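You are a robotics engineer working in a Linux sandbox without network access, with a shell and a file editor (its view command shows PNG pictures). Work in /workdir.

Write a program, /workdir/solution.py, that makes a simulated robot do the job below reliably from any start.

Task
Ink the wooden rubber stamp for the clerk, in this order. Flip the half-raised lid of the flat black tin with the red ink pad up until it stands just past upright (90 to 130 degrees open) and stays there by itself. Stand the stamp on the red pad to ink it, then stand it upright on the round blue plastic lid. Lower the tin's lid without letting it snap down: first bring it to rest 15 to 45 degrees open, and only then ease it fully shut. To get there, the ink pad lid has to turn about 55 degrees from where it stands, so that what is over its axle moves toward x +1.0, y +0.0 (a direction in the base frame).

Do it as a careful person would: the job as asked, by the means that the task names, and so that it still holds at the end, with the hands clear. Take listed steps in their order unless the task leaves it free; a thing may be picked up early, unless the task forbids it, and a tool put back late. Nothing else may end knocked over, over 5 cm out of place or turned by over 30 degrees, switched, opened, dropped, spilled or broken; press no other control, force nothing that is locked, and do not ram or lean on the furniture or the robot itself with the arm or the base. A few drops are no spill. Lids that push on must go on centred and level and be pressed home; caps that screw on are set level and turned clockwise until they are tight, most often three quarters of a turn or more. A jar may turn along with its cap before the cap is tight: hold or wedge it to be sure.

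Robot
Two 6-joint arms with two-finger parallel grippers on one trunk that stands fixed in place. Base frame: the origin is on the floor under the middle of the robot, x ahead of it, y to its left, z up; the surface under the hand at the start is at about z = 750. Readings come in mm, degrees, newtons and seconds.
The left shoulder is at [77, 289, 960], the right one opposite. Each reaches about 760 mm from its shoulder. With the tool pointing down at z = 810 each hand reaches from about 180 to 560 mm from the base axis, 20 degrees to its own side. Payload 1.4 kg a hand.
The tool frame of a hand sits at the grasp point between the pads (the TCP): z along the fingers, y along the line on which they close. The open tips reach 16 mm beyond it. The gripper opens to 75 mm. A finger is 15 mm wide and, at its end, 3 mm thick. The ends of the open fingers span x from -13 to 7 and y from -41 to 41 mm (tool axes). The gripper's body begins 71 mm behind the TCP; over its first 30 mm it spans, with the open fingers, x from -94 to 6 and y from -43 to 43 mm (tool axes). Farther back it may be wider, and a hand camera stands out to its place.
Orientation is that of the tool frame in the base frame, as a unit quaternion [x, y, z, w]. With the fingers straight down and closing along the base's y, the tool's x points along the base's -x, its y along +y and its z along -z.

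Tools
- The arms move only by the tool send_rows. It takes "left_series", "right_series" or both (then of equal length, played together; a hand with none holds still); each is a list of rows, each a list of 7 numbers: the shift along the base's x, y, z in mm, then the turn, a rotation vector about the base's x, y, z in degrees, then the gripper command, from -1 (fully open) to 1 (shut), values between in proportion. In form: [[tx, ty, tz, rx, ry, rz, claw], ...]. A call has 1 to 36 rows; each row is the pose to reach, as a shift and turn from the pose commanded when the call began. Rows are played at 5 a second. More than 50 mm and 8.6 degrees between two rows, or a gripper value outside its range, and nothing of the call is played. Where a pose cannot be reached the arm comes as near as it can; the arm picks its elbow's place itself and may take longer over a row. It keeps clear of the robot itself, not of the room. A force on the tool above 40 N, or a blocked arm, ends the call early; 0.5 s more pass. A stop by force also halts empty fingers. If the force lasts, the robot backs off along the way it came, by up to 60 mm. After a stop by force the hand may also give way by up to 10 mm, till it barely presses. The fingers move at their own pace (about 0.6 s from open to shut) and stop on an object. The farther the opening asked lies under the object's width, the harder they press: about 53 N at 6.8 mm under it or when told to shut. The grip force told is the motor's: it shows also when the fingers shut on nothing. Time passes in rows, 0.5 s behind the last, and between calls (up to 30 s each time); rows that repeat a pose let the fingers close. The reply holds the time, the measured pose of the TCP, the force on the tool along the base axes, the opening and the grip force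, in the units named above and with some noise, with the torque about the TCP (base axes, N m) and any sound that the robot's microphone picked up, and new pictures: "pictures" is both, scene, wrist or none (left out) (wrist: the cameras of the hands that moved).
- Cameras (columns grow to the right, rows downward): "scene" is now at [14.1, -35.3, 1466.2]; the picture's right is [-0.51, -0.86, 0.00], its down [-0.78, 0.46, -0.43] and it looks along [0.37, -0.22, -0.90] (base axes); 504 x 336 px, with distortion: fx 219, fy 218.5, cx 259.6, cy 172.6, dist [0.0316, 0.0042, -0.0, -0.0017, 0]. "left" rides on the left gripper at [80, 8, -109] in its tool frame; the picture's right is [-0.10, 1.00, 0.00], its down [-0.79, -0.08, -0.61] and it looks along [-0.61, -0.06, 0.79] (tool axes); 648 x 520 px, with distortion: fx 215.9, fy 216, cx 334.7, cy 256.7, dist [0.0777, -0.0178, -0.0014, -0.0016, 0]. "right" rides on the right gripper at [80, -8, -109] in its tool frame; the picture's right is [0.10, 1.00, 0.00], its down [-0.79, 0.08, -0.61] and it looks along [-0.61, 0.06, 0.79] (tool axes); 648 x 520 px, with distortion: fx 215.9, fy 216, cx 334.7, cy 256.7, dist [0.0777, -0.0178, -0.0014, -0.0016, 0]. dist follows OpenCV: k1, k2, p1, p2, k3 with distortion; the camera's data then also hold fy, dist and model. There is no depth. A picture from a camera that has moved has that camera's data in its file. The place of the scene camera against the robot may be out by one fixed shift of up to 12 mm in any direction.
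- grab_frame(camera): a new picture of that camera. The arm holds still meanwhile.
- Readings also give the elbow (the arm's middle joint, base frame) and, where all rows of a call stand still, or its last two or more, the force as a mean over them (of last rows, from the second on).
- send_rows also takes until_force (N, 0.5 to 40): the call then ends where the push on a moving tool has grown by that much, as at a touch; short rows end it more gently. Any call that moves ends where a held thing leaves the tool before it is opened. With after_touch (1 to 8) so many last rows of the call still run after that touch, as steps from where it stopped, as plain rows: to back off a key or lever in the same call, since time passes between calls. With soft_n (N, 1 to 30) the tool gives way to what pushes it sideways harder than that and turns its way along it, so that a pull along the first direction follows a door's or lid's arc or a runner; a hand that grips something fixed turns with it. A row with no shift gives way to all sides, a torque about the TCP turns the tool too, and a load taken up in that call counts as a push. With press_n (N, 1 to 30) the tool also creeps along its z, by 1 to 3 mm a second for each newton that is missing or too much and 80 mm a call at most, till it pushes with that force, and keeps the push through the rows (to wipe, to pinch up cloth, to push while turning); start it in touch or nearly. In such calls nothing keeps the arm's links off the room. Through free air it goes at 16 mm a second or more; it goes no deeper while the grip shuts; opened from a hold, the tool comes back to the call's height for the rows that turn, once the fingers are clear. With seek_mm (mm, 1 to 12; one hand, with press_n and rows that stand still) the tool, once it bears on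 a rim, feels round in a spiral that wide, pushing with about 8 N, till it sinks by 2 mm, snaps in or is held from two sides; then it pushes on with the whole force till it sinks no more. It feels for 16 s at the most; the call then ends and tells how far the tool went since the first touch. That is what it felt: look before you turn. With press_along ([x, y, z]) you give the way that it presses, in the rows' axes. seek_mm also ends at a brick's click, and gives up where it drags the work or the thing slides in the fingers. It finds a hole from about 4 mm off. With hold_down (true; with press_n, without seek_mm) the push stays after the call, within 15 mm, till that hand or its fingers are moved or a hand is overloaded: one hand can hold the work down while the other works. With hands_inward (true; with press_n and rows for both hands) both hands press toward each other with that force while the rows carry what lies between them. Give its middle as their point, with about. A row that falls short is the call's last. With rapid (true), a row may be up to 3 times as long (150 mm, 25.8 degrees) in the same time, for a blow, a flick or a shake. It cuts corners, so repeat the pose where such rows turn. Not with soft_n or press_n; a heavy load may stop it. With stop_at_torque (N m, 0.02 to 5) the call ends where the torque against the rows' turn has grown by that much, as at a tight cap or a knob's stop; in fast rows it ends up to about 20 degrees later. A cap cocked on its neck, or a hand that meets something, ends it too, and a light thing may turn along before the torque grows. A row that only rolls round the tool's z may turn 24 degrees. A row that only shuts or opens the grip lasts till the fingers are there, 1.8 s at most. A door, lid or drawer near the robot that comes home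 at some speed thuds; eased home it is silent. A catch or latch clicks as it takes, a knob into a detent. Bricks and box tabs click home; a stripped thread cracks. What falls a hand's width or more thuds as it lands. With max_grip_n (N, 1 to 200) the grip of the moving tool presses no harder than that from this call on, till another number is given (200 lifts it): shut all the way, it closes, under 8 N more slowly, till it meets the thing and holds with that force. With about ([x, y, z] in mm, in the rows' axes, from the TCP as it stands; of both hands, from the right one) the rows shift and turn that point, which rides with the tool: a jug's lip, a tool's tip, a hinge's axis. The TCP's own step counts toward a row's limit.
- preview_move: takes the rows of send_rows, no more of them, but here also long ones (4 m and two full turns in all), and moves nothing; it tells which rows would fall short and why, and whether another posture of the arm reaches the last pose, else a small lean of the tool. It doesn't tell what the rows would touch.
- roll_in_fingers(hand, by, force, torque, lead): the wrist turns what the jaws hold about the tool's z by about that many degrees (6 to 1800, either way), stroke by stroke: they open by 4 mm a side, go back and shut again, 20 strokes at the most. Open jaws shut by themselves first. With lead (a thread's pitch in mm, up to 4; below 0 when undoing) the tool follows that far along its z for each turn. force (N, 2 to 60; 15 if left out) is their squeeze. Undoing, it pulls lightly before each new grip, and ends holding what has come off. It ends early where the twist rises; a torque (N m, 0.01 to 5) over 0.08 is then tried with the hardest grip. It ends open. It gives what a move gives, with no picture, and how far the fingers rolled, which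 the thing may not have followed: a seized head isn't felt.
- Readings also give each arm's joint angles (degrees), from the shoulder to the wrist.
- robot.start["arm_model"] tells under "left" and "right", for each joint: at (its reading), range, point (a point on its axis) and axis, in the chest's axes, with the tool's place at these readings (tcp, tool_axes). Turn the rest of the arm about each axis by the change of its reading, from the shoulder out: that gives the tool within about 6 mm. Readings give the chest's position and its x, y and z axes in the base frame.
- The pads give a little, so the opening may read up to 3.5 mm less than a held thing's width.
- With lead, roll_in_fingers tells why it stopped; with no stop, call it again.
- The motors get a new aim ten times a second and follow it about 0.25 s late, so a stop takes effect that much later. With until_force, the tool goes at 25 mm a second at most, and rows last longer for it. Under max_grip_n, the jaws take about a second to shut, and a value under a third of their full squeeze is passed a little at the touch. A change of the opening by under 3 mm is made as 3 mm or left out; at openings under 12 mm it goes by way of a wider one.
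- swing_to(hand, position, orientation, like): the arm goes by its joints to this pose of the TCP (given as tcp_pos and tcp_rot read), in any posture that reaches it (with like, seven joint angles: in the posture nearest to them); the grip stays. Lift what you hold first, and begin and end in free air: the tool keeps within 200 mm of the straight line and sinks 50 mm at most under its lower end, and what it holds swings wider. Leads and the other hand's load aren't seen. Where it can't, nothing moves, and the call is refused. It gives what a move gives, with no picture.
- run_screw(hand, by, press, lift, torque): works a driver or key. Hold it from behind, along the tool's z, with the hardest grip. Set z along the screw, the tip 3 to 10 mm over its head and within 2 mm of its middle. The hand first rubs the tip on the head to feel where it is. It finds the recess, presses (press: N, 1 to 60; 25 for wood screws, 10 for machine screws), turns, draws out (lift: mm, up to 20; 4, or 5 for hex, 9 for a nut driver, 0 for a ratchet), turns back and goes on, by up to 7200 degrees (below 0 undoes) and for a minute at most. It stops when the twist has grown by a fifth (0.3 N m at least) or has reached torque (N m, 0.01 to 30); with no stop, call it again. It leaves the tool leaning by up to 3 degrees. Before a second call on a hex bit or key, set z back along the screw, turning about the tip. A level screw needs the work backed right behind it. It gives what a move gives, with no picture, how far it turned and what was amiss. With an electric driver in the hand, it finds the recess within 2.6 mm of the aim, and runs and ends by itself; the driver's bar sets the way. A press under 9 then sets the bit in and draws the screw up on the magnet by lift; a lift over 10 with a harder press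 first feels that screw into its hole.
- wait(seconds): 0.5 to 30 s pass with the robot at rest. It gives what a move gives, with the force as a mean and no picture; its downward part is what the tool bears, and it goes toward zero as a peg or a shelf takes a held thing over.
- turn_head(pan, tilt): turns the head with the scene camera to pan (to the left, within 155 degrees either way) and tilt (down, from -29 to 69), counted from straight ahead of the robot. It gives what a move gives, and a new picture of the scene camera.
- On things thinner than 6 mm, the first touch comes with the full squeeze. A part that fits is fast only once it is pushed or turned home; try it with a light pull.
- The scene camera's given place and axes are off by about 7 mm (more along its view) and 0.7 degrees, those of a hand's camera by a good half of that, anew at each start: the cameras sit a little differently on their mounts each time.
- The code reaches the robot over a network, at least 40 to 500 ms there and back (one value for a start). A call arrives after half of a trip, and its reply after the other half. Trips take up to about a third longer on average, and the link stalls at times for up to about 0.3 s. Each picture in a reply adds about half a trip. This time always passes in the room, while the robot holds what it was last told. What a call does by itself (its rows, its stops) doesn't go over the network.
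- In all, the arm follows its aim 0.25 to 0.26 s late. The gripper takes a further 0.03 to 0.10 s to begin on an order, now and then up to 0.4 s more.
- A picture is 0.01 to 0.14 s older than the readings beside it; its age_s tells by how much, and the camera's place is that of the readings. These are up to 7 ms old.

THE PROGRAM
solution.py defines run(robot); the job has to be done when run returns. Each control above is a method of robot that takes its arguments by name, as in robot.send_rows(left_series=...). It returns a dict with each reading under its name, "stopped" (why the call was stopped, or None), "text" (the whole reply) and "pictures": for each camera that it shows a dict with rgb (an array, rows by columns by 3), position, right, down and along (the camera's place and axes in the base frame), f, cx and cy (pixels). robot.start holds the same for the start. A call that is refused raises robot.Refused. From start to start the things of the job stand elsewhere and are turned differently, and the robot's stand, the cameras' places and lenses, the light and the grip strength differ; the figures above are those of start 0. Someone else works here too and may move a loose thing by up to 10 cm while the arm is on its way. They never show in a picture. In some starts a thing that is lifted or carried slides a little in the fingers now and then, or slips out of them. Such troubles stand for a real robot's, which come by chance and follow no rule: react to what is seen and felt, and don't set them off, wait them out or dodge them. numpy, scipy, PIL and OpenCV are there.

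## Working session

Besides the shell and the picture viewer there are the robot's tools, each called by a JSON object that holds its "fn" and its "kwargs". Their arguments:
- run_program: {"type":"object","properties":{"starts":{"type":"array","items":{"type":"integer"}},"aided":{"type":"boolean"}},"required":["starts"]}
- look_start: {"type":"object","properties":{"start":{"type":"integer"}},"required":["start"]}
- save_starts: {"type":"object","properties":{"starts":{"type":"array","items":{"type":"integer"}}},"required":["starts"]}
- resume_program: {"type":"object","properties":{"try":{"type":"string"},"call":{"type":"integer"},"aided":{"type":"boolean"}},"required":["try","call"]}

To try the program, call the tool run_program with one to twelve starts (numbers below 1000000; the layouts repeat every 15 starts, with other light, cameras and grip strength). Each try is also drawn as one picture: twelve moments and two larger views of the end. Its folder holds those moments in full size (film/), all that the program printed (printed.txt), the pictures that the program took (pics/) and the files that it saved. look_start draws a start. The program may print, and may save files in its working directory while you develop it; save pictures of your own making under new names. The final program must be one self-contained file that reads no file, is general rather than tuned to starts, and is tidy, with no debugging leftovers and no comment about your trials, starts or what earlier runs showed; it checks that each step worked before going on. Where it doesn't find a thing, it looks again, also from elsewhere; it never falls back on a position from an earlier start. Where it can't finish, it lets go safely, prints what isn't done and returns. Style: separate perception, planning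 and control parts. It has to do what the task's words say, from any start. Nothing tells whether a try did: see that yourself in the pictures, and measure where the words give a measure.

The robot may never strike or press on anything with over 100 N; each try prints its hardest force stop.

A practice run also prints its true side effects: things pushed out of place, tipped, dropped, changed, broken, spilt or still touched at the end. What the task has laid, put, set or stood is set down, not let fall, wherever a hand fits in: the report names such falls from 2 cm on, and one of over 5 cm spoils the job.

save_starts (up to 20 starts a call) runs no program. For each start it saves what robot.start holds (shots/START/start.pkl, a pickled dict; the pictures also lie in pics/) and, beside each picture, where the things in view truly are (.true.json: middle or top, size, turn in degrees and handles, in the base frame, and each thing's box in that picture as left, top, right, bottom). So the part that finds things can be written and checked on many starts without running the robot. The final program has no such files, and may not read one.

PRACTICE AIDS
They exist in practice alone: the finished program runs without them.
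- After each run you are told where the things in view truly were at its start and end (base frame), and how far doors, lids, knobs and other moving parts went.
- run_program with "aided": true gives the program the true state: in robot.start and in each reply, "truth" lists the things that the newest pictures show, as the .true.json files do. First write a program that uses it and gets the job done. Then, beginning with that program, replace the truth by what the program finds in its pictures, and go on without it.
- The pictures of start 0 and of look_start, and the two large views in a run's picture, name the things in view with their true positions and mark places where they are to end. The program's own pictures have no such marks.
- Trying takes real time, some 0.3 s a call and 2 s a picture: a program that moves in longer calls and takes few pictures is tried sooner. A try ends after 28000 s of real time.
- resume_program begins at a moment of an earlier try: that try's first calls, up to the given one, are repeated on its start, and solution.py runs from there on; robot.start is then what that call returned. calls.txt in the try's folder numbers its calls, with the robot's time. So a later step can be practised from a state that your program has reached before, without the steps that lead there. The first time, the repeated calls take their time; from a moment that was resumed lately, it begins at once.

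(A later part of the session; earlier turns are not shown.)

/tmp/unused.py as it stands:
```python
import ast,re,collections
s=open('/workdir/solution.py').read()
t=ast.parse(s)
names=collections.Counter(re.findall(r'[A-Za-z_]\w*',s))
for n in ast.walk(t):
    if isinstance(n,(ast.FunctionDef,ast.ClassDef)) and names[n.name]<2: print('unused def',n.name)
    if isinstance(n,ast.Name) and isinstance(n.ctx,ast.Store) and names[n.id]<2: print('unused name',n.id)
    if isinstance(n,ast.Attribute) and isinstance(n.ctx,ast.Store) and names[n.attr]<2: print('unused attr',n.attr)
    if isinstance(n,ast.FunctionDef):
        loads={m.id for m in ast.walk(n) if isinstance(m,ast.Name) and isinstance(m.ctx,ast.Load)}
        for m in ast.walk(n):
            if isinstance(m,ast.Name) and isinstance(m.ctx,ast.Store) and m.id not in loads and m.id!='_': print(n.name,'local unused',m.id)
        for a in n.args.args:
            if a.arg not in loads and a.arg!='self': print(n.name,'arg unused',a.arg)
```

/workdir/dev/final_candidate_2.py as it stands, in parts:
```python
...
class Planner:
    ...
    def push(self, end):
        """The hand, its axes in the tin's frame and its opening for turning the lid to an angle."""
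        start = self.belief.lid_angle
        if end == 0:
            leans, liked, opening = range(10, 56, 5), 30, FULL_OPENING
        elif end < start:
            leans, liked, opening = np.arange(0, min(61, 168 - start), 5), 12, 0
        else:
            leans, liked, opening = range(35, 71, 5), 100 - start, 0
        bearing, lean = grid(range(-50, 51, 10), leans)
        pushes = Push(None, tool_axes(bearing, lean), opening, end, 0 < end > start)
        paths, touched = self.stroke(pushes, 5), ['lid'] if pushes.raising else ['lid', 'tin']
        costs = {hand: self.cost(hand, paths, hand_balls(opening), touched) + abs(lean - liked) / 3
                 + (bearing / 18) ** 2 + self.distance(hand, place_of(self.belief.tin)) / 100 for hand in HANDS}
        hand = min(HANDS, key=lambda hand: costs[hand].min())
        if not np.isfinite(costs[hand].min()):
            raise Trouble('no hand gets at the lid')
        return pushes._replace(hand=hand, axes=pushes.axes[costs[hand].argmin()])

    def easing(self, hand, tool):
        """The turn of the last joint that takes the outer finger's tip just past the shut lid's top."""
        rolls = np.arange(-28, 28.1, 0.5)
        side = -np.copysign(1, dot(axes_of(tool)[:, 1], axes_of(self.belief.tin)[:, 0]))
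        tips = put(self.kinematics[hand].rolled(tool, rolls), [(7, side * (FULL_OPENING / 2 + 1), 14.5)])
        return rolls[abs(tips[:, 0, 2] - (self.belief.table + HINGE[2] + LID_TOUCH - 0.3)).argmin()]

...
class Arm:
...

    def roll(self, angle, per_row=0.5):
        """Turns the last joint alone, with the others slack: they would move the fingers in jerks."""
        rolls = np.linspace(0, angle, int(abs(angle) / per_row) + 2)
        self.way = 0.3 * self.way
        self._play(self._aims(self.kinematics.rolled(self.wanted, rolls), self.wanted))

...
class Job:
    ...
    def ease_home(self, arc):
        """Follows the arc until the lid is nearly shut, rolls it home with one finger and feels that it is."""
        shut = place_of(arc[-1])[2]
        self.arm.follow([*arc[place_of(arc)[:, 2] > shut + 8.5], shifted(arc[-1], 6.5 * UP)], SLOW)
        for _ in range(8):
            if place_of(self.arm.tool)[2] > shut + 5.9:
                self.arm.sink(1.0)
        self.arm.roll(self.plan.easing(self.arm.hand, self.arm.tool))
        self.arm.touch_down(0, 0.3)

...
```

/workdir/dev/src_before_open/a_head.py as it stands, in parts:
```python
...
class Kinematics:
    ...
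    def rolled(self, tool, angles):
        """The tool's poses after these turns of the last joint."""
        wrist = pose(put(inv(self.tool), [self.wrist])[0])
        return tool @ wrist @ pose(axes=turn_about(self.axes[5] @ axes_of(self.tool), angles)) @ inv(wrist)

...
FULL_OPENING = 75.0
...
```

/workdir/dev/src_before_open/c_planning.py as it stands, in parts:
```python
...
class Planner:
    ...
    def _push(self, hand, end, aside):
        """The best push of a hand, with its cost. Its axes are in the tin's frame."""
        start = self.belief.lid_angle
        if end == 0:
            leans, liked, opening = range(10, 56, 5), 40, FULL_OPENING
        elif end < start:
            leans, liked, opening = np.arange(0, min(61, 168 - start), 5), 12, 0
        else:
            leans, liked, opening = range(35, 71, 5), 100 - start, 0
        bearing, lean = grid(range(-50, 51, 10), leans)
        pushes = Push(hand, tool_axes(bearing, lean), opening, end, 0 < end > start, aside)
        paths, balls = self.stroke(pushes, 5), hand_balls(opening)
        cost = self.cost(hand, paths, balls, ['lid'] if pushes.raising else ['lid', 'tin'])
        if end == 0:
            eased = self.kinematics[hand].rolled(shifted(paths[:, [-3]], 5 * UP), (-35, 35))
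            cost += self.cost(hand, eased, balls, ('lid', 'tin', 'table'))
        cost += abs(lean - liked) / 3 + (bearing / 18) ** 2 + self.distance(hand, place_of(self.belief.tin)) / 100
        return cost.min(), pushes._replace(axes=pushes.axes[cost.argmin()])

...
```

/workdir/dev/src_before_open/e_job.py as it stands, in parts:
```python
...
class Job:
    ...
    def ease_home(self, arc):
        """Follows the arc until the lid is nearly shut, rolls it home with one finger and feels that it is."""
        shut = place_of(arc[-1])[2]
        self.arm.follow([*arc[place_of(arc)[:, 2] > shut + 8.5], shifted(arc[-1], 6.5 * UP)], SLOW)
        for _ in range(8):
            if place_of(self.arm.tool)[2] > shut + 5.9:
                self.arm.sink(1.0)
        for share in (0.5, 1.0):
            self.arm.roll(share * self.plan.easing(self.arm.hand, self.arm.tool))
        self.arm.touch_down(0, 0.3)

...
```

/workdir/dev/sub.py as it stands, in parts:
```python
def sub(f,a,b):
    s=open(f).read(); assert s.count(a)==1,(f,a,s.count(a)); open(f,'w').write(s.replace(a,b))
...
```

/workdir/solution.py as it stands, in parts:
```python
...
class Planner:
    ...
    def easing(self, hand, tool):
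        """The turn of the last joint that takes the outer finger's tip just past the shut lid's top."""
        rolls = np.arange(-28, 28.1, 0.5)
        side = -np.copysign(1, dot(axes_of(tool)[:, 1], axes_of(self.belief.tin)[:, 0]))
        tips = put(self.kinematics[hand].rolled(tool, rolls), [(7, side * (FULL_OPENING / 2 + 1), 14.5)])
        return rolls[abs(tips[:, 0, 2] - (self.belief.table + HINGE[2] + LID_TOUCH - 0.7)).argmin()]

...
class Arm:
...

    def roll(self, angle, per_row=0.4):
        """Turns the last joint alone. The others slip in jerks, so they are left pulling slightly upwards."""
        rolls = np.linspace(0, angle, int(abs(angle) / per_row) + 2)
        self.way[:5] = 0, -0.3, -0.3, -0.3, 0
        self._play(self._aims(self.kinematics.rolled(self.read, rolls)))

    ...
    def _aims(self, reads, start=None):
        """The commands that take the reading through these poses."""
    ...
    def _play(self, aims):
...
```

{"fn": "run_program", "kwargs": {"starts": [75,76,77,80], "aided": true}}

```text
start 75: the program ran to its end; ended at 61 s after 31 calls; force stops 0; side effects: none; picture: runs/039_start75/film.png
truly, at the start (base frame, mm): ink pad lid middle [441.0, 50.0, 796.0], turned to 54.9 degrees (shut 0.0, open 180.0); rubber stamp middle [574.0, -168.0, 789.0], turned -83.0 degrees; ink pad middle [420.0, 50.0, 757.0], turned -90.0 degrees; tub lid middle [350.0, -150.0, 755.0], turned -90.0 degrees; stiff large envelope middle [522.0, 301.0, 820.0], turned -82.0 degrees; stiff large envelope middle [524.0, 300.0, 821.0], turned -82.0 degrees; stiff large envelope middle [523.0, 305.0, 824.0], turned -82.0 degrees; large envelope middle [523.0, 307.0, 826.0], its own corners [[354.0, 384.0, 826.0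], [389.0, 178.0, 826.0], [691.0, 229.0, 826.0], [656.0, 435.0, 826.0]], 100% lying open; stiff large envelope middle [521.0, 306.0, 823.0], turned -82.0 degrees; stiff large envelope middle [520.0, 304.0, 819.0], turned -82.0 degrees; stiff large envelope middle [521.0, 302.0, 817.0], turned -82.0 degrees; stiff large envelope middle [521.0, 302.0, 816.0], turned -82.0 degrees; large envelope middle [529.0, 305.0, 827.0], its own corners [[361.0, 383.0, 829.0], [396.0, 177.0, 827.0], [697.0, 227.0, 829.0], [663.0, 433.0, 826.0]], 100% lying open; stiff large envelope middle [521.0, 307.0, 815.0], turned -82.0 degrees; stiff large envelope middle [521.0, 306.0, 813.0], turned -82.0 degrees; stiff large envelope middle [517.0, 313.0, 809.0], turned -82.0 degrees
truly, at the end (base frame, mm): ink pad lid middle [421.0, 45.0, 769.0], turned to -0.0 degrees (shut 0.0, open 180.0); rubber stamp middle [574.0, -168.0, 789.0], turned -83.0 degrees; ink pad middle [421.0, 45.0, 757.0], turned -89.0 degrees; tub lid middle [350.0, -150.0, 755.0], turned -90.0 degrees; desk drawer middle [431.0, -33.0, 613.0], slid to 21.0 (shut 0.0, open 320.0); stiff large envelope middle [522.0, 301.0, 820.0], turned -82.0 degrees; stiff large envelope middle [524.0, 300.0, 821.0], turned -82.0 degrees; stiff large envelope middle [521.0, 302.0, 817.0], turned -82.0 degrees; stiff large envelope middle [521.0, 302.0, 816.0], turned -82.0 degrees; stiff large envelope middle [520.0, 304.0, 819.0], turned -82.0 degrees; stiff large envelope middle [523.0, 305.0, 824.0], turned -82.0 degrees; stiff large envelope middle [521.0, 306.0, 823.0], turned -82.0 degrees; stiff large envelope middle [521.0, 306.0, 813.0], turned -82.0 degrees; stiff large envelope middle [521.0, 307.0, 815.0], turned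 -82.0 degrees; large envelope middle [523.0, 307.0, 826.0], its own corners [[354.0, 384.0, 826.0], [389.0, 178.0, 826.0], [691.0, 229.0, 826.0], [656.0, 435.0, 826.0]], 100% lying open; large envelope middle [529.0, 305.0, 827.0], its own corners [[361.0, 383.0, 829.0], [396.0, 177.0, 827.0], [697.0, 227.0, 829.0], [663.0, 433.0, 826.0]], 100% lying open
truly, parts that move: ink pad lid turns from 0 (shut) to 180 (open) degrees: 54.9 at the start, -0 to 54.9 on the way, -0 at the end; desk drawer slides from 0 (shut) to 320 (open) mm: 21 at the start, 21 to 21 on the way, 21 at the end
[True, True, True]
THUD

start 76: the program ran to its end; ended at 57 s after 31 calls; force stops 0; side effects: none; picture: runs/039_start76/film.png
truly, at the start (base frame, mm): ink pad lid middle [441.0, 150.0, 796.0], turned to 54.9 degrees (shut 0.0, open 180.0); rubber stamp middle [516.0, -66.0, 789.0], turned 51.0 degrees; ink pad middle [420.0, 150.0, 757.0], turned -90.0 degrees; tub lid middle [350.0, -50.0, 755.0], turned -90.0 degrees; large envelope middle [523.0, 407.0, 826.0], its own corners [[355.0, 484.0, 826.0], [389.0, 278.0, 826.0], [691.0, 329.0, 826.0], [656.0, 535.0, 826.0]], 100% lying open; stiff large envelope middle [523.0, 405.0, 824.0], turned -82.0 degrees; stiff large envelope middle [521.0, 406.0, 823.0], turned -82.0 degrees; stiff large envelope middle [522.0, 400.0, 820.0], turned -82.0 degrees; stiff large envelope middle [524.0, 400.0, 821.0], turned -82.0 degrees; stiff large envelope middle [520.0, 404.0, 819.0], turned -82.0 degrees; stiff large envelope middle [521.0, 402.0, 817.0], turned -82.0 degrees; stiff large envelope middle [521.0, 402.0, 816.0], turned -82.0 degrees; large envelope middle [529.0, 405.0, 827.0], its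 own corners [[361.0, 483.0, 829.0], [396.0, 277.0, 827.0], [697.0, 327.0, 829.0], [663.0, 533.0, 826.0]], 100% lying open; stiff large envelope middle [521.0, 406.0, 815.0], turned -82.0 degrees; stiff large envelope middle [521.0, 406.0, 813.0], turned -82.0 degrees; stiff large envelope middle [517.0, 413.0, 809.0], turned -82.0 degrees
truly, at the end (base frame, mm): ink pad lid middle [423.0, 141.0, 769.0], turned to -0.0 degrees (shut 0.0, open 180.0); rubber stamp middle [516.0, -66.0, 789.0], turned 51.0 degrees; ink pad middle [423.0, 141.0, 757.0], turned -89.0 degrees; tub lid middle [350.0, -50.0, 755.0], turned -90.0 degrees; desk drawer middle [431.0, 67.0, 613.0], slid to 21.0 (shut 0.0, open 320.0); stiff large envelope middle [522.0, 400.0, 820.0], turned -82.0 degrees; stiff large envelope middle [524.0, 400.0, 821.0], turned -82.0 degrees; stiff large envelope middle [521.0, 402.0, 817.0], turned -82.0 degrees; stiff large envelope middle [521.0, 402.0, 816.0], turned -82.0 degrees; stiff large envelope middle [520.0, 404.0, 819.0], turned -82.0 degrees; stiff large envelope middle [523.0, 405.0, 824.0], turned -82.0 degrees; stiff large envelope middle [521.0, 406.0, 823.0], turned -82.0 degrees; stiff large envelope middle [521.0, 406.0, 813.0], turned -82.0 degrees; stiff large envelope middle [521.0, 406.0, 815.0], turned -82.0 degrees; large envelope middle [523.0, 407.0, 826.0], its own corners [[355.0, 484.0, 826.0], [389.0, 278.0, 826.0], [691.0, 329.0, 826.0], [656.0, 535.0, 826.0]], 100% lying open; large envelope middle [529.0, 405.0, 827.0], its own corners [[361.0, 483.0, 829.0], [396.0, 277.0, 827.0], [697.0, 327.0, 829.0], [663.0, 533.0, 826.0]], 100% lying open
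truly, parts that move: ink pad lid turns from 0 (shut) to 180 (open) degrees: 54.9 at the start, -0 to 54.9 on the way, -0 at the end; desk drawer slides from 0 (shut) to 320 (open) mm: 21 at the start, 21 to 21 on the way, 21 at the end
[True, True, True]
THUD

start 77: the program ran to its end; ended at 76 s after 36 calls; force stops 0; side effects: none; picture: runs/039_start77/film.png
truly, at the start (base frame, mm): ink pad lid middle [491.0, 150.0, 796.0], turned to 54.9 degrees (shut 0.0, open 180.0); rubber stamp middle [644.0, -21.0, 789.0], turned 98.0 degrees; ink pad middle [470.0, 150.0, 757.0], turned -90.0 degrees; tub lid middle [400.0, -50.0, 755.0], turned -90.0 degrees; stiff large envelope middle [572.0, 401.0, 820.0], turned -82.0 degrees; stiff large envelope middle [574.0, 400.0, 821.0], turned -82.0 degrees; stiff large envelope middle [573.0, 405.0, 824.0], turned -82.0 degrees; stiff large envelope middle [571.0, 406.0, 823.0], turned -82.0 degrees; large envelope middle [573.0, 407.0, 826.0], its own corners [[404.0, 484.0, 826.0], [439.0, 278.0, 826.0], [741.0, 329.0, 826.0], [706.0, 535.0, 826.0]], 100% lying open; stiff large envelope middle [570.0, 404.0, 819.0], turned -82.0 degrees; stiff large envelope middle [571.0, 402.0, 817.0], turned -82.0 degrees; stiff large envelope middle [571.0, 402.0, 816.0], turned -82.0 degrees; large envelope middle [579.0, 405.0, 827.0], its own corners [[411.0, 483.0, 829.0], [446.0, 277.0, 827.0], [747.0, 327.0, 829.0], [713.0, 533.0, 826.0]], 100% lying open; stiff large envelope middle [571.0, 407.0, 815.0], turned -82.0 degrees; stiff large envelope middle [571.0, 406.0, 813.0], turned -82.0 degrees; stiff large envelope middle [567.0, 413.0, 809.0], turned -82.0 degrees
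truly, at the end (base frame, mm): ink pad lid middle [474.0, 135.0, 769.0], turned to -0.0 degrees (shut 0.0, open 180.0); rubber stamp middle [644.0, -21.0, 789.0], turned 98.0 degrees; ink pad middle [474.0, 135.0, 757.0], turned -88.0 degrees; tub lid middle [400.0, -50.0, 755.0], turned -90.0 degrees; desk drawer middle [481.0, 67.0, 613.0], slid to 21.0 (shut 0.0, open 320.0); stiff large envelope middle [572.0, 401.0, 820.0], turned -82.0 degrees; stiff large envelope middle [574.0, 400.0, 821.0], turned -82.0 degrees; stiff large envelope middle [571.0, 402.0, 817.0], turned -82.0 degrees; stiff large envelope middle [571.0, 402.0, 816.0], turned -82.0 degrees; stiff large envelope middle [570.0, 404.0, 819.0], turned -82.0 degrees; stiff large envelope middle [573.0, 405.0, 824.0], turned -82.0 degrees; stiff large envelope middle [571.0, 406.0, 823.0], turned -82.0 degrees; stiff large envelope middle [571.0, 406.0, 813.0], turned -82.0 degrees; stiff large envelope middle [571.0, 407.0, 815.0], turned -82.0 degrees; large envelope middle [573.0, 407.0, 826.0], its own corners [[404.0, 484.0, 826.0], [439.0, 278.0, 826.0], [741.0, 329.0, 826.0], [706.0, 535.0, 826.0]], 100% lying open; large envelope middle [579.0, 405.0, 827.0], its own corners [[411.0, 483.0, 829.0], [446.0, 277.0, 827.0], [747.0, 327.0, 829.0], [713.0, 533.0, 826.0]], 100% lying open
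truly, parts that move: ink pad lid turns from 0 (shut) to 180 (open) degrees: 54.9 at the start, -0 to 54.9 on the way, -0 at the end; desk drawer slides from 0 (shut) to 320 (open) mm: 21 at the start, 21 to 21 on the way, 21 at the end
[True, True, True]
THUD

start 80: the program ran to its end; ended at 89 s after 52 calls; force stops 0; side effects: none; picture: runs/039_start80/film.png
truly, at the start (base frame, mm): ink pad lid middle [541.0, 150.0, 796.0], turned to 54.9 degrees (shut 0.0, open 180.0); rubber stamp middle [611.0, 83.0, 789.0], turned 110.0 degrees; ink pad middle [520.0, 150.0, 757.0], turned -90.0 degrees; tub lid middle [450.0, -50.0, 755.0], turned -90.0 degrees; stiff large envelope middle [622.0, 401.0, 820.0], turned -82.0 degrees; stiff large envelope middle [624.0, 400.0, 821.0], turned -82.0 degrees; stiff large envelope middle [620.0, 404.0, 819.0], turned -82.0 degrees; stiff large envelope middle [621.0, 406.0, 823.0], turned -82.0 degrees; stiff large envelope middle [623.0, 405.0, 824.0], turned -82.0 degrees; large envelope middle [623.0, 407.0, 826.0], its own corners [[454.0, 484.0, 826.0], [489.0, 278.0, 826.0], [791.0, 329.0, 826.0], [756.0, 535.0, 826.0]], 100% lying open; stiff large envelope middle [621.0, 402.0, 817.0], turned -82.0 degrees; stiff large envelope middle [621.0, 402.0, 816.0], turned -82.0 degrees; stiff large envelope middle [621.0, 407.0, 815.0], turned -82.0 degrees; stiff large envelope middle [621.0, 406.0, 813.0], turned -82.0 degrees; large envelope middle [629.0, 405.0, 827.0], its own corners [[461.0, 483.0, 829.0], [496.0, 277.0, 827.0], [797.0, 327.0, 829.0], [763.0, 533.0, 826.0]], 100% lying open; stiff large envelope middle [617.0, 413.0, 809.0], turned -82.0 degrees
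truly, at the end (base frame, mm): ink pad lid middle [430.0, 177.0, 769.0], turned to -0.0 degrees (shut 0.0, open 180.0); rubber stamp middle [611.0, 83.0, 789.0], turned 110.0 degrees; ink pad middle [430.0, 177.0, 757.0], turned -87.0 degrees; tub lid middle [450.0, -50.0, 755.0], turned -90.0 degrees; desk drawer middle [531.0, 67.0, 613.0], slid to 21.0 (shut 0.0, open 320.0); stiff large envelope middle [622.0, 401.0, 820.0], turned -82.0 degrees; stiff large envelope middle [624.0, 400.0, 821.0], turned -82.0 degrees; stiff large envelope middle [621.0, 402.0, 816.0], turned -82.0 degrees; stiff large envelope middle [621.0, 402.0, 817.0], turned -82.0 degrees; stiff large envelope middle [620.0, 404.0, 819.0], turned -82.0 degrees; stiff large envelope middle [621.0, 406.0, 823.0], turned -82.0 degrees; stiff large envelope middle [623.0, 405.0, 824.0], turned -82.0 degrees; stiff large envelope middle [621.0, 406.0, 813.0], turned -82.0 degrees; stiff large envelope middle [614.0, 410.0, 797.0], turned -84.0 degrees; stiff large envelope middle [621.0, 407.0, 815.0], turned -82.0 degrees; stiff large envelope middle [613.0, 410.0, 796.0], turned -84.0 degrees
truly, parts that move: ink pad lid turns from 0 (shut) to 180 (open) degrees: 54.9 at the start, -0 to 54.9 on the way, -0 at the end; desk drawer slides from 0 (shut) to 320 (open) mm: 21 at the start, 21 to 21 on the way, 21 at the end
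[True, True, True]
THUD
```

```bash
cd /workdir; for r in $(ls runs | tail -4); do echo $r; grep -A12 SHUTZ runs/$r/trace.txt | grep -v "SEE\|TRUE" | cut -c1-150; done
```

```text
039_start75
SHUTZ [396.4  45.6 787. ]
[21] 46s left follow [396.3  44.9 792.3] b-1 l27 miss [0.1 0.7 1.2] fr [70 58 44] sag [-16 -21  -6] Fz 1.9 w 0.0
[23] 49s left grip [396.   44.4 792. ] b-0 l27  fr [70 58 44] sag [-16 -21  -6] Fz 0.4 w 0.0
PEEK grip0  2.7
   !! 25 send_rows ['heard: thud']
[25] 51s left grip [398.   49.4 797.4] b-0 l28  fr [70 58 44] sag [-16 -21  -6] Fz 1.8 w 74.9
PEEK grip75  -0.0
[29] 58s left touch_down [399.9  44.3 794.9] b-0 l28  fr [70 58 44] sag [-16 -21  -6] Fz 6.7 w 74.6
[30] 61s left follow [397.9  45.2 845.7] b-0 l28 miss [-1.5  0.4 -0.7] fr [74 49 43] sag [-20  -9  -8] Fz -1.6 w 74.9
>> [True, True, True]
>> THUD
039_start76
SHUTZ [397.4 146.6 788. ]
[22] 45s left follow [397.3 147.7 793.8] b-0 l27 miss [ 0.  -1.1  0.6] fr [62 51 36] sag [  0 -20   3] Fz 1.5 w 0.0
[24] 48s left grip [397.2 146.8 793.1] b-0 l27  fr [62 51 36] sag [  0 -20   3] Fz -1.5 w 0.0
PEEK grip0  3.4
   !! 26 send_rows ['heard: thud']
[26] 49s left grip [400.1 152.  797.6] b0 l28  fr [62 51 36] sag [  0 -20   3] Fz 2.1 w 74.8
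PEEK grip75  -0.0
[29] 54s left touch_down [401.2 150.  796.5] b0 l29  fr [62 51 36] sag [  0 -20   3] Fz 6.7 w 74.8
[30] 56s left follow [396.8 146.3 845.8] b0 l27 miss [0.5 0.3 0.2] fr [68 46 26] sag [ -7 -13  -8] Fz -2.9 w 75.0
>> [True, True, True]
>> THUD
039_start77
SHUTZ [445.8 150.3 787. ]
[24] 56s left follow [446.7 150.1 794.4] b-0 l27 miss [-0.9  0.2 -0.8] fr [71 51 48] sag [ -4 -22  14] Fz 1.8 w 0.0
[29] 65s left grip [446.2 150.5 790.6] b-0 l27  fr [71 51 48] sag [ -4 -22  14] Fz -0.7 w 0.0
PEEK grip0  2.2
   !! 31 send_rows ['heard: thud']
[31] 67s left grip [450.5 153.4 795.8] b-0 l28  fr [71 51 48] sag [ -4 -22  14] Fz 1.3 w 74.9
PEEK grip75  -0.0
[34] 73s left touch_down [450.7 152.9 794.8] b0 l28  fr [71 51 48] sag [ -4 -22  14] Fz 5.8 w 74.9
[35] 75s left follow [446.4 150.2 845.5] b-0 l27 miss [-0.6  0.1 -0.5] fr [75 41 39] sag [-10  -9   3] Fz -1.7 w 74.9
>> [True, True, True]
>> THUD
039_start80
SHUTZ [496.1 148.4 786.8]
[21] 40s left follow [497.  148.6 794.9] b-1 l28 miss [-0.9 -0.2 -1.6] fr [92 41 35] sag [ -8  17 -13] Fz -1.4 w 0.0
[24] 44s left grip [493.6 150.9 789. ] b-1 l27  fr [92 41 35] sag [ -8  17 -13] Fz -0.9 w 0.0
PEEK grip0  24.6
[26] 45s left grip [492.8 151.3 788.6] b-1 l27  fr [92 41 35] sag [ -8  17 -13] Fz -1.0 w 74.4
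PEEK grip75  24.6
[34] 62s left touch_down [491.2 151.8 773.2] b-1 l27  fr [92 41 35] sag [ -8  17 -13] Fz 4.3 w 74.2
[35] 65s left follow [496.  148.5 844.5] b-1 l27 miss [ 0.1 -0.1  0.3] fr [107  23  18] sag [-27  41 -37] Fz -4.0 w 74.4
PUSH 0.1s (0,) left b0 l27
[37] 67s left grip [495.9 149.  843.8] b-1 l27  fr [107  23  18] sag [-27  41 -37] Fz -0.2 w 0.0
[38] 69s left follow [422.2 185.1 870.4] b1 l28 miss [-1.9  1.1 -2.8] fr [89 18 18] sag [ -3  29 -13] Fz -1.6 w 0.0
--
SHUTZ [404.1 186.2 786.6]
[44] 79s left follow [403.9 186.1 791.6] b1 l27 miss [0.2 0.1 1.6] fr [61 33 22] sag [-29   9 -15] Fz 0.3 w 0.0
[45] 81s left grip [403.4 187.1 791.6] b1 l27  fr [61 33 22] sag [-29   9 -15] Fz -0.5 w 0.0
PEEK grip0  4.3
   !! 47 send_rows ['heard: thud']
[47] 82s left grip [406.8 188.4 794.7] b1 l28  fr [61 33 22] sag [-29   9 -15] Fz 0.8 w 75.0
PEEK grip75  -0.0
[50] 87s left touch_down [406.3 187.9 793.8] b1 l28  fr [61 33 22] sag [-29   9 -15] Fz 6.4 w 74.8
[51] 89s left follow [404.9 187.3 844.9] b1 l27 miss [-0.9 -1.  -0.3] fr [56 40 33] sag [-22   0   0] Fz -2.8 w 75.0
>> [True, True, True]
>> THUD
```

```bash
cd /workdir; cp dev/src_before_open/*.py src/; cp dev/debug_old.py dev/debug.py; python - <<'EOF'
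exec(open('dev/sub.py').read())
sub(C, "range(10, 56, 5), 40, FULL_OPENING", "range(10, 56, 5), 30, FULL_OPENING")
sub(C, "LID_TOUCH - 0.7", "LID_TOUCH - 0.3")
sub(D, '''    def roll(self, angle, per_row=0.4):
        """Turns the last joint alone. The others slip in jerks, so they are left pulling slightly upwards."""''',
'''    def roll(self, angle, per_row=0.5):
        """Turns the last joint alone, with the others slack: they would move the fingers in jerks."""''')
sub(D, '''        self.way[:5] = 0, -0.3, -0.3, -0.3, 0
        self._play(self._aims(self.kinematics.rolled(self.read, rolls)))''',
'''        self.way = 0.3 * self.way
        self._play(self._aims(self.kinematics.rolled(self.wanted, rolls), self.wanted))''')
sub(E, '''        for share in (0.5, 1.0):
            self.arm.roll(share * self.plan.easing(self.arm.hand, self.arm.tool))
''', '''        self.arm.roll(self.plan.easing(self.arm.hand, self.arm.tool))
''')
EOF
./build.sh final; awk 'length>120' solution.py; python /tmp/unused.py; diff dev/final_candidate_2.py solution.py | grep -c '^[<>]'; cat src/a_head.py
```

```text
1675 solution.py
unused def __getitem__
84
"""Ink a rubber stamp: open the tin, stand the stamp on the pad, then on the blue lid, shut the tin.

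Units are mm and degrees, poses are 4 x 4 matrices. The parts:
  geometry    poses, the arms' kinematics, the shapes of the things and of the hand
  perception  fits the shapes' outlines to the hand cameras' pictures; one Gaussian estimate
              holds the things' poses and the errors of the arms' readings
  planning    picks hands, grasps, pushes and paths that are in reach and clear
  control     moves an arm to where its hand truly has to be
  job         the steps of the task, each checked before the next
"""
import copy
from collections import namedtuple

import cv2
import numpy as np
from scipy.spatial import ConvexHull
from scipy.spatial.transform import Rotation

HANDS = ('left', 'right')
THINGS = ('tin', 'blue', 'stamp')


class Trouble(Exception):
    """A step could not be done the way it was tried."""


# ======================================================================================
# Geometry
# ======================================================================================

X_AXIS, Y_AXIS, UP = np.eye(3)
inv = np.linalg.inv


def length(v):
    return np.linalg.norm(v, axis=-1)


def unit(v):
    return v / (length(v)[..., None] + 1e-12)


def dot(a, b):
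    return (a * b).sum(-1)


def wrap(angle, period=360.0):
    return (angle + period / 2) % period - period / 2


def turn(vector):
    """Rotation matrices of rotation vectors."""
    v = np.radians(np.asarray(vector, float))
    if v.ndim == 1:
        return cv2.Rodrigues(v)[0]
    return Rotation.from_rotvec(v.reshape(-1, 3)).as_matrix().reshape(v.shape + (3,))


def turn_about(axis, angle):
    return turn(axis * np.asarray(angle, float)[..., None])


def turn_vector(matrix):
    return np.degrees(Rotation.from_matrix(matrix.reshape(-1, 3, 3)).as_rotvec()).reshape(matrix.shape[:-1])


def angle_about(axis, a, b):
    """The turn about the axis that takes a's side to b's."""
    return np.degrees(np.arctan2(dot(axis, np.cross(a, b)), dot(a, b) - dot(a, axis) * dot(b, axis)))


def heading(v):
    return np.degrees(np.arctan2(v[..., 1], v[..., 0]))


def apply(matrix, v):
    return (matrix @ v[..., None])[..., 0]


def pose(place=(0, 0, 0), axes=np.eye(3)):
    place = np.asarray(place, float)
    out = np.zeros(np.broadcast_shapes(place.shape[:-1], axes.shape[:-2]) + (4, 4))
    out[..., :3, :3], out[..., :3, 3], out[..., 3, 3] = axes, place, 1
    return out


def place_of(frame):
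    return frame[..., :3, 3]


def axes_of(frame):
    return frame[..., :3, :3]


def put(frame, points):
    """Points given in a frame, in the frame's parent."""
    return np.asarray(points, float) @ np.swapaxes(axes_of(frame), -1, -2) + frame[..., None, :3, 3]


def shifted(frame, by):
    return pose(place_of(frame) + by, axes_of(frame))


def nudged(frame, by):
    """The frame shifted by the first three numbers and turned on the spot by the last three."""
    return pose(place_of(frame) + by[..., :3], turn(by[..., 3:]) @ axes_of(frame))


def difference(to, start):
    """The nudge that takes one frame to the other."""
    to, start = np.broadcast_arrays(to, start)
    spin = turn_vector(axes_of(to) @ np.swapaxes(axes_of(start), -1, -2))
    return np.concatenate([place_of(to) - place_of(start), spin], -1)


def line(start, end, steps=8):
    shares = np.linspace(0, 1, steps + 1)[:, None]
    return nudged(start[..., None, :, :], shares * difference(end, start)[..., None, :])


def legs(path, reach):
    """A path cut into parts of about this length."""
    passed = np.r_[0, np.cumsum(length(np.diff(place_of(path), axis=0)))]
    marks = np.linspace(0, passed[-1], int(passed[-1] / reach) + 2)[1:-1]
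    return [leg for leg in np.split(path, np.searchsorted(passed, marks)) if len(leg)]


def grid(*values):
    return [v.ravel() for v in np.meshgrid(*[np.asarray(v, float) for v in values], indexing='ij')]


def tool_axes(bearing, lean):
    """Fingers down and closing level, then leant forward and swung round to a bearing."""
    return turn_about(UP, bearing) @ turn_about(-Y_AXIS, lean) @ np.diag([-1.0, 1.0, -1.0])


class Kinematics:
    """An arm with an upright first axis, three parallel axes and two that cross in the wrist."""

    def __init__(self, start, hand):
        model = start['arm_model'][hand]
        joints = [i for i, axis in enumerate(model['axis']) if any(axis)]
        chest = pose(start['chest position'], np.array(start['chest axes']).T)
        self.home = np.array(model['at'])[joints]
        self.limits = np.array(model['range'])[joints]
        self.points = put(chest, np.array(model['point'])[joints])
        self.axes = unit(np.array(model['axis'])[joints] @ axes_of(chest).T)
        self.tool = chest @ pose(model['tcp'], turn(turn_vector(np.array(model['tool_axes']).T)))
        self.wrist = self.points[5] + self.axes[5] * dot(self.points[4] - self.points[5], self.axes[5])
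        self.home_jacobian = self.jacobian(self.home)

    def forward(self, angles):
        """The tool's pose, and a point and the direction of each joint's axis."""
        moved, points, axes = pose(np.zeros(angles.shape[:-1] + (3,))), [], []
        for i, (point, axis) in enumerate(zip(self.points, self.axes)):
            points.append(apply(axes_of(moved), point) + place_of(moved))
            axes.append(apply(axes_of(moved), axis))
            spin = turn_about(axis, angles[..., i] - self.home[i])
            moved = moved @ pose(point - apply(spin, point), spin)
        return moved @ self.tool, np.stack(points, -2), np.stack(axes, -2)

    def inverse(self, tool):
        """Joint angles, elbow up. Out of reach, the elbow comes out straight."""
        base, shoulder, elbow, cuff = self.points[:4]
        upright, across, _, _, tilt, roll = self.axes
        spin = axes_of(tool) @ axes_of(self.tool).T
        wrist = place_of(tool) + apply(spin, self.wrist - place_of(self.tool))
        first = angle_about(upright, self.wrist - base, wrist - base)
        back = turn_about(upright, -first)
        wrist, spin = apply(back, wrist - base) + base, back @ spin
        pointing = apply(spin, roll)
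        pitch = angle_about(across, np.cross(across, roll), np.cross(across, pointing))
        span = wrist + apply(turn_about(across, pitch), cuff - self.wrist) - shoulder
        upper, fore = elbow - shoulder, cuff - elbow
        cosine = (dot(span, span) - dot(upper, upper) - dot(fore, fore)) / (2 * length(upper) * length(fore))
        bend = angle_about(across, upper, fore)
        third = np.sign(bend) * np.degrees(np.arccos(np.clip(cosine, -1, 1))) - bend
        second = angle_about(across, upper + apply(turn_about(across, third), fore), span)
        spin = turn_about(across, -pitch) @ spin
        fifth = angle_about(tilt, roll, apply(spin, roll))
        sixth = angle_about(roll, tilt, apply(turn_about(tilt, -fifth) @ spin, tilt))
        return wrap(self.home + np.stack([first, second, third, pitch - second - third, fifth, sixth], -1))

    def rolled(self, tool, angles):
        """The tool's poses after these turns of the last joint."""
        wrist = pose(put(inv(self.tool), [self.wrist])[0])
        return tool @ wrist @ pose(axes=turn_about(self.axes[5] @ axes_of(self.tool), angles)) @ inv(wrist)

    def room(self, angles):
        """Degrees left to the nearest joint limit; a nearly straight elbow counts as a limit."""
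        left = np.minimum(angles - self.limits[:, 0], self.limits[:, 1] - angles)
        return np.minimum(left.min(-1), (angles[..., 2] - 25) / 1.5)

    def jacobian(self, angles):
        tool, points, axes = self.forward(angles)
        shifts = np.radians(np.cross(axes, place_of(tool)[..., None, :] - points))
        return np.swapaxes(np.concatenate([shifts, axes], -1), -1, -2)

    def error_basis(self, tool):
        """How the tool is nudged by offsets of the six joints and by a misplaced base."""
        joints = self.jacobian(self.inverse(tool))
        joints[..., :3, :] -= self.home_jacobian[:3]
        base = np.zeros(joints.shape) + np.eye(6)
        lever = place_of(tool) - place_of(self.tool)
        base[..., :3, 3:] = np.radians(np.cross(lever[..., None, :], np.eye(3)))
        return np.concatenate([joints, base], -1)


class Solid:
    """A convex part of a thing, of one material."""

    def __init__(self, corners, material):
        self.corners, self.material = np.asarray(corners, float), material
        self.middle = self.corners.mean(0)
        self.radius = length(self.corners - self.middle).max()
        hull = ConvexHull(self.corners)
        self.planes = hull.equations
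        self.edges = np.array([(*np.delete(hull.simplices[face], k), face, other)
                               for face in range(len(self.planes))
                               for k, other in enumerate(hull.neighbors[face])
                               if face < other and dot(self.planes[face, :3], self.planes[other, :3]) < 0.99999])

    def rim(self, eye):
        """Both ends of each edge on the outline seen from the eye."""
        facing = self.planes[:, :3] @ eye + self.planes[:, 3] > 0
        edges = self.edges[facing[self.edges[:, 2]] != facing[self.edges[:, 3]]]
        return self.corners[edges[:, 0]], self.corners[edges[:, 1]]

    def depth(self, eye, rays):
        """How far each unit ray from the eye goes before it meets the solid."""
        out = np.full(len(rays), np.inf)
        towards = self.middle - eye
        near = dot(towards, towards) - (rays @ towards) ** 2 < self.radius ** 2
        if near.any():
            slope = rays[near] @ self.planes[:, :3].T + 1e-12
            far = -(self.planes[:, :3] @ eye + self.planes[:, 3]) / slope
            enter, leave = np.where(slope < 0, far, 0).max(1), np.where(slope > 0, far, np.inf).min(1)
            out[near] = np.where(enter < leave, enter, np.inf)
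        return out


def block(material, xs, ys, zs):
    return Solid(np.stack(grid(xs, ys, zs), -1), material)


def lathe(material, profile, sides=20):
    ring = apply(turn_about(UP, np.arange(sides) * 360 / sides), X_AXIS)
    return Solid(np.vstack([radius * ring + height * UP for radius, height in profile]), material)


# The tin's frame lies under its middle, x towards the hinge. The lid's frame is on the hinge.
HINGE = np.array([37.0, 0.0, 12.0])
LID_LENGTH, LID_INSIDE, LID_OUTSIDE = 73.0, 0.4, 8.6
LID_TOUCH = 10.1
PAD_HEIGHT, BLUE_HEIGHT, BLUE_RADIUS = 14.5, 10.6, 55.8
PAD_SPOTS = np.stack(grid(np.linspace(-26, 26, 7), np.linspace(-44, 44, 11), [PAD_HEIGHT]), -1)
# The stamp's frame is in the middle of its knob, x along the block, z up the handle.
KNOB_HEIGHT, KNOB_RADIUS = 63.0, 15.0
SOLE = np.stack(grid((-30, 30), (-11.5, 11.5), [-KNOB_HEIGHT]), -1)
FULL_OPENING = 75.0
TABLE_HEIGHT = 750.0
# Cuts through a finger from its tip on: x, z and thickness at the front, then at the back.
FINGER_CUTS = [((7.0, 14.3, 2.4), (-4.2, 16.0, 2.0)), ((8.5, -13.2, 5.9), (-17.4, 1.0, 4.0)),
               ((8.9, -50.4, 20.9), (-43.1, -40.3, 18.0)), ((9.0, -68.0, 27.0), (-66.0, -68.0, 27.0))]


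def finger_cut(index, side):
    return [(x, side * y, z) for x, z, thick in FINGER_CUTS[index] for y in (0, thick)]


def finger(side):
    return [Solid(finger_cut(i, side) + finger_cut(i + 1, side), material)
            for i, material in enumerate(('finger', 'finger', 'hand'))]


SHAPES = {
    'tin': [block('tin', (-35.4, 35.4), (-54.2, 54.2), (0, 12)), block('pad', (-31, 31), (-49.7, 49.7), (12, 14.8)),
            block('pin', (35.4, 38.5), (-42, 42), (10.5, 13.5))],
    'lid': [block('tin', (-LID_LENGTH, -0.6), (-54.7, 54.7), (LID_INSIDE, LID_OUTSIDE))],
    'blue': [lathe('blue', [(BLUE_RADIUS, 0), (BLUE_RADIUS, BLUE_HEIGHT)], 48)],
    'stamp': [block('rubber', (-30, 30), (-11.5, 11.5), (-63, -60.2)),
              block('wood', (-31.7, 31.7), (-12.6, 12.6), (-60.2, -43.9)),
              block('label', (-28, 28), (-12.9, -12.5), (-59.1, -46.5)),
              lathe('wood', [(8.5, -43.9), (6, -30.6)]), lathe('wood', [(6, -30.6), (8.1, -15.4)]),
              lathe('wood', [(8.1, -15.4), (14.1, -4.8), (15.2, 3.7), (10.0, 13.0)])],
    'finger+': finger(1),
    'finger-': finger(-1),
    'palm': [block('hand', (-94, 10), (-68, 68), (-100, -60))],
}
BODIES = {'fingers': ('finger+', 'finger-'), 'tin': ('tin', 'lid'), 'blue': ('blue',), 'stamp': ('stamp',)}


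def is_fallen(stamp):
    return axes_of(stamp)[2, 2] < 0.85


def lid_pose(tin, angle):
    return tin @ pose(HINGE, turn_about(Y_AXIS, angle))
```

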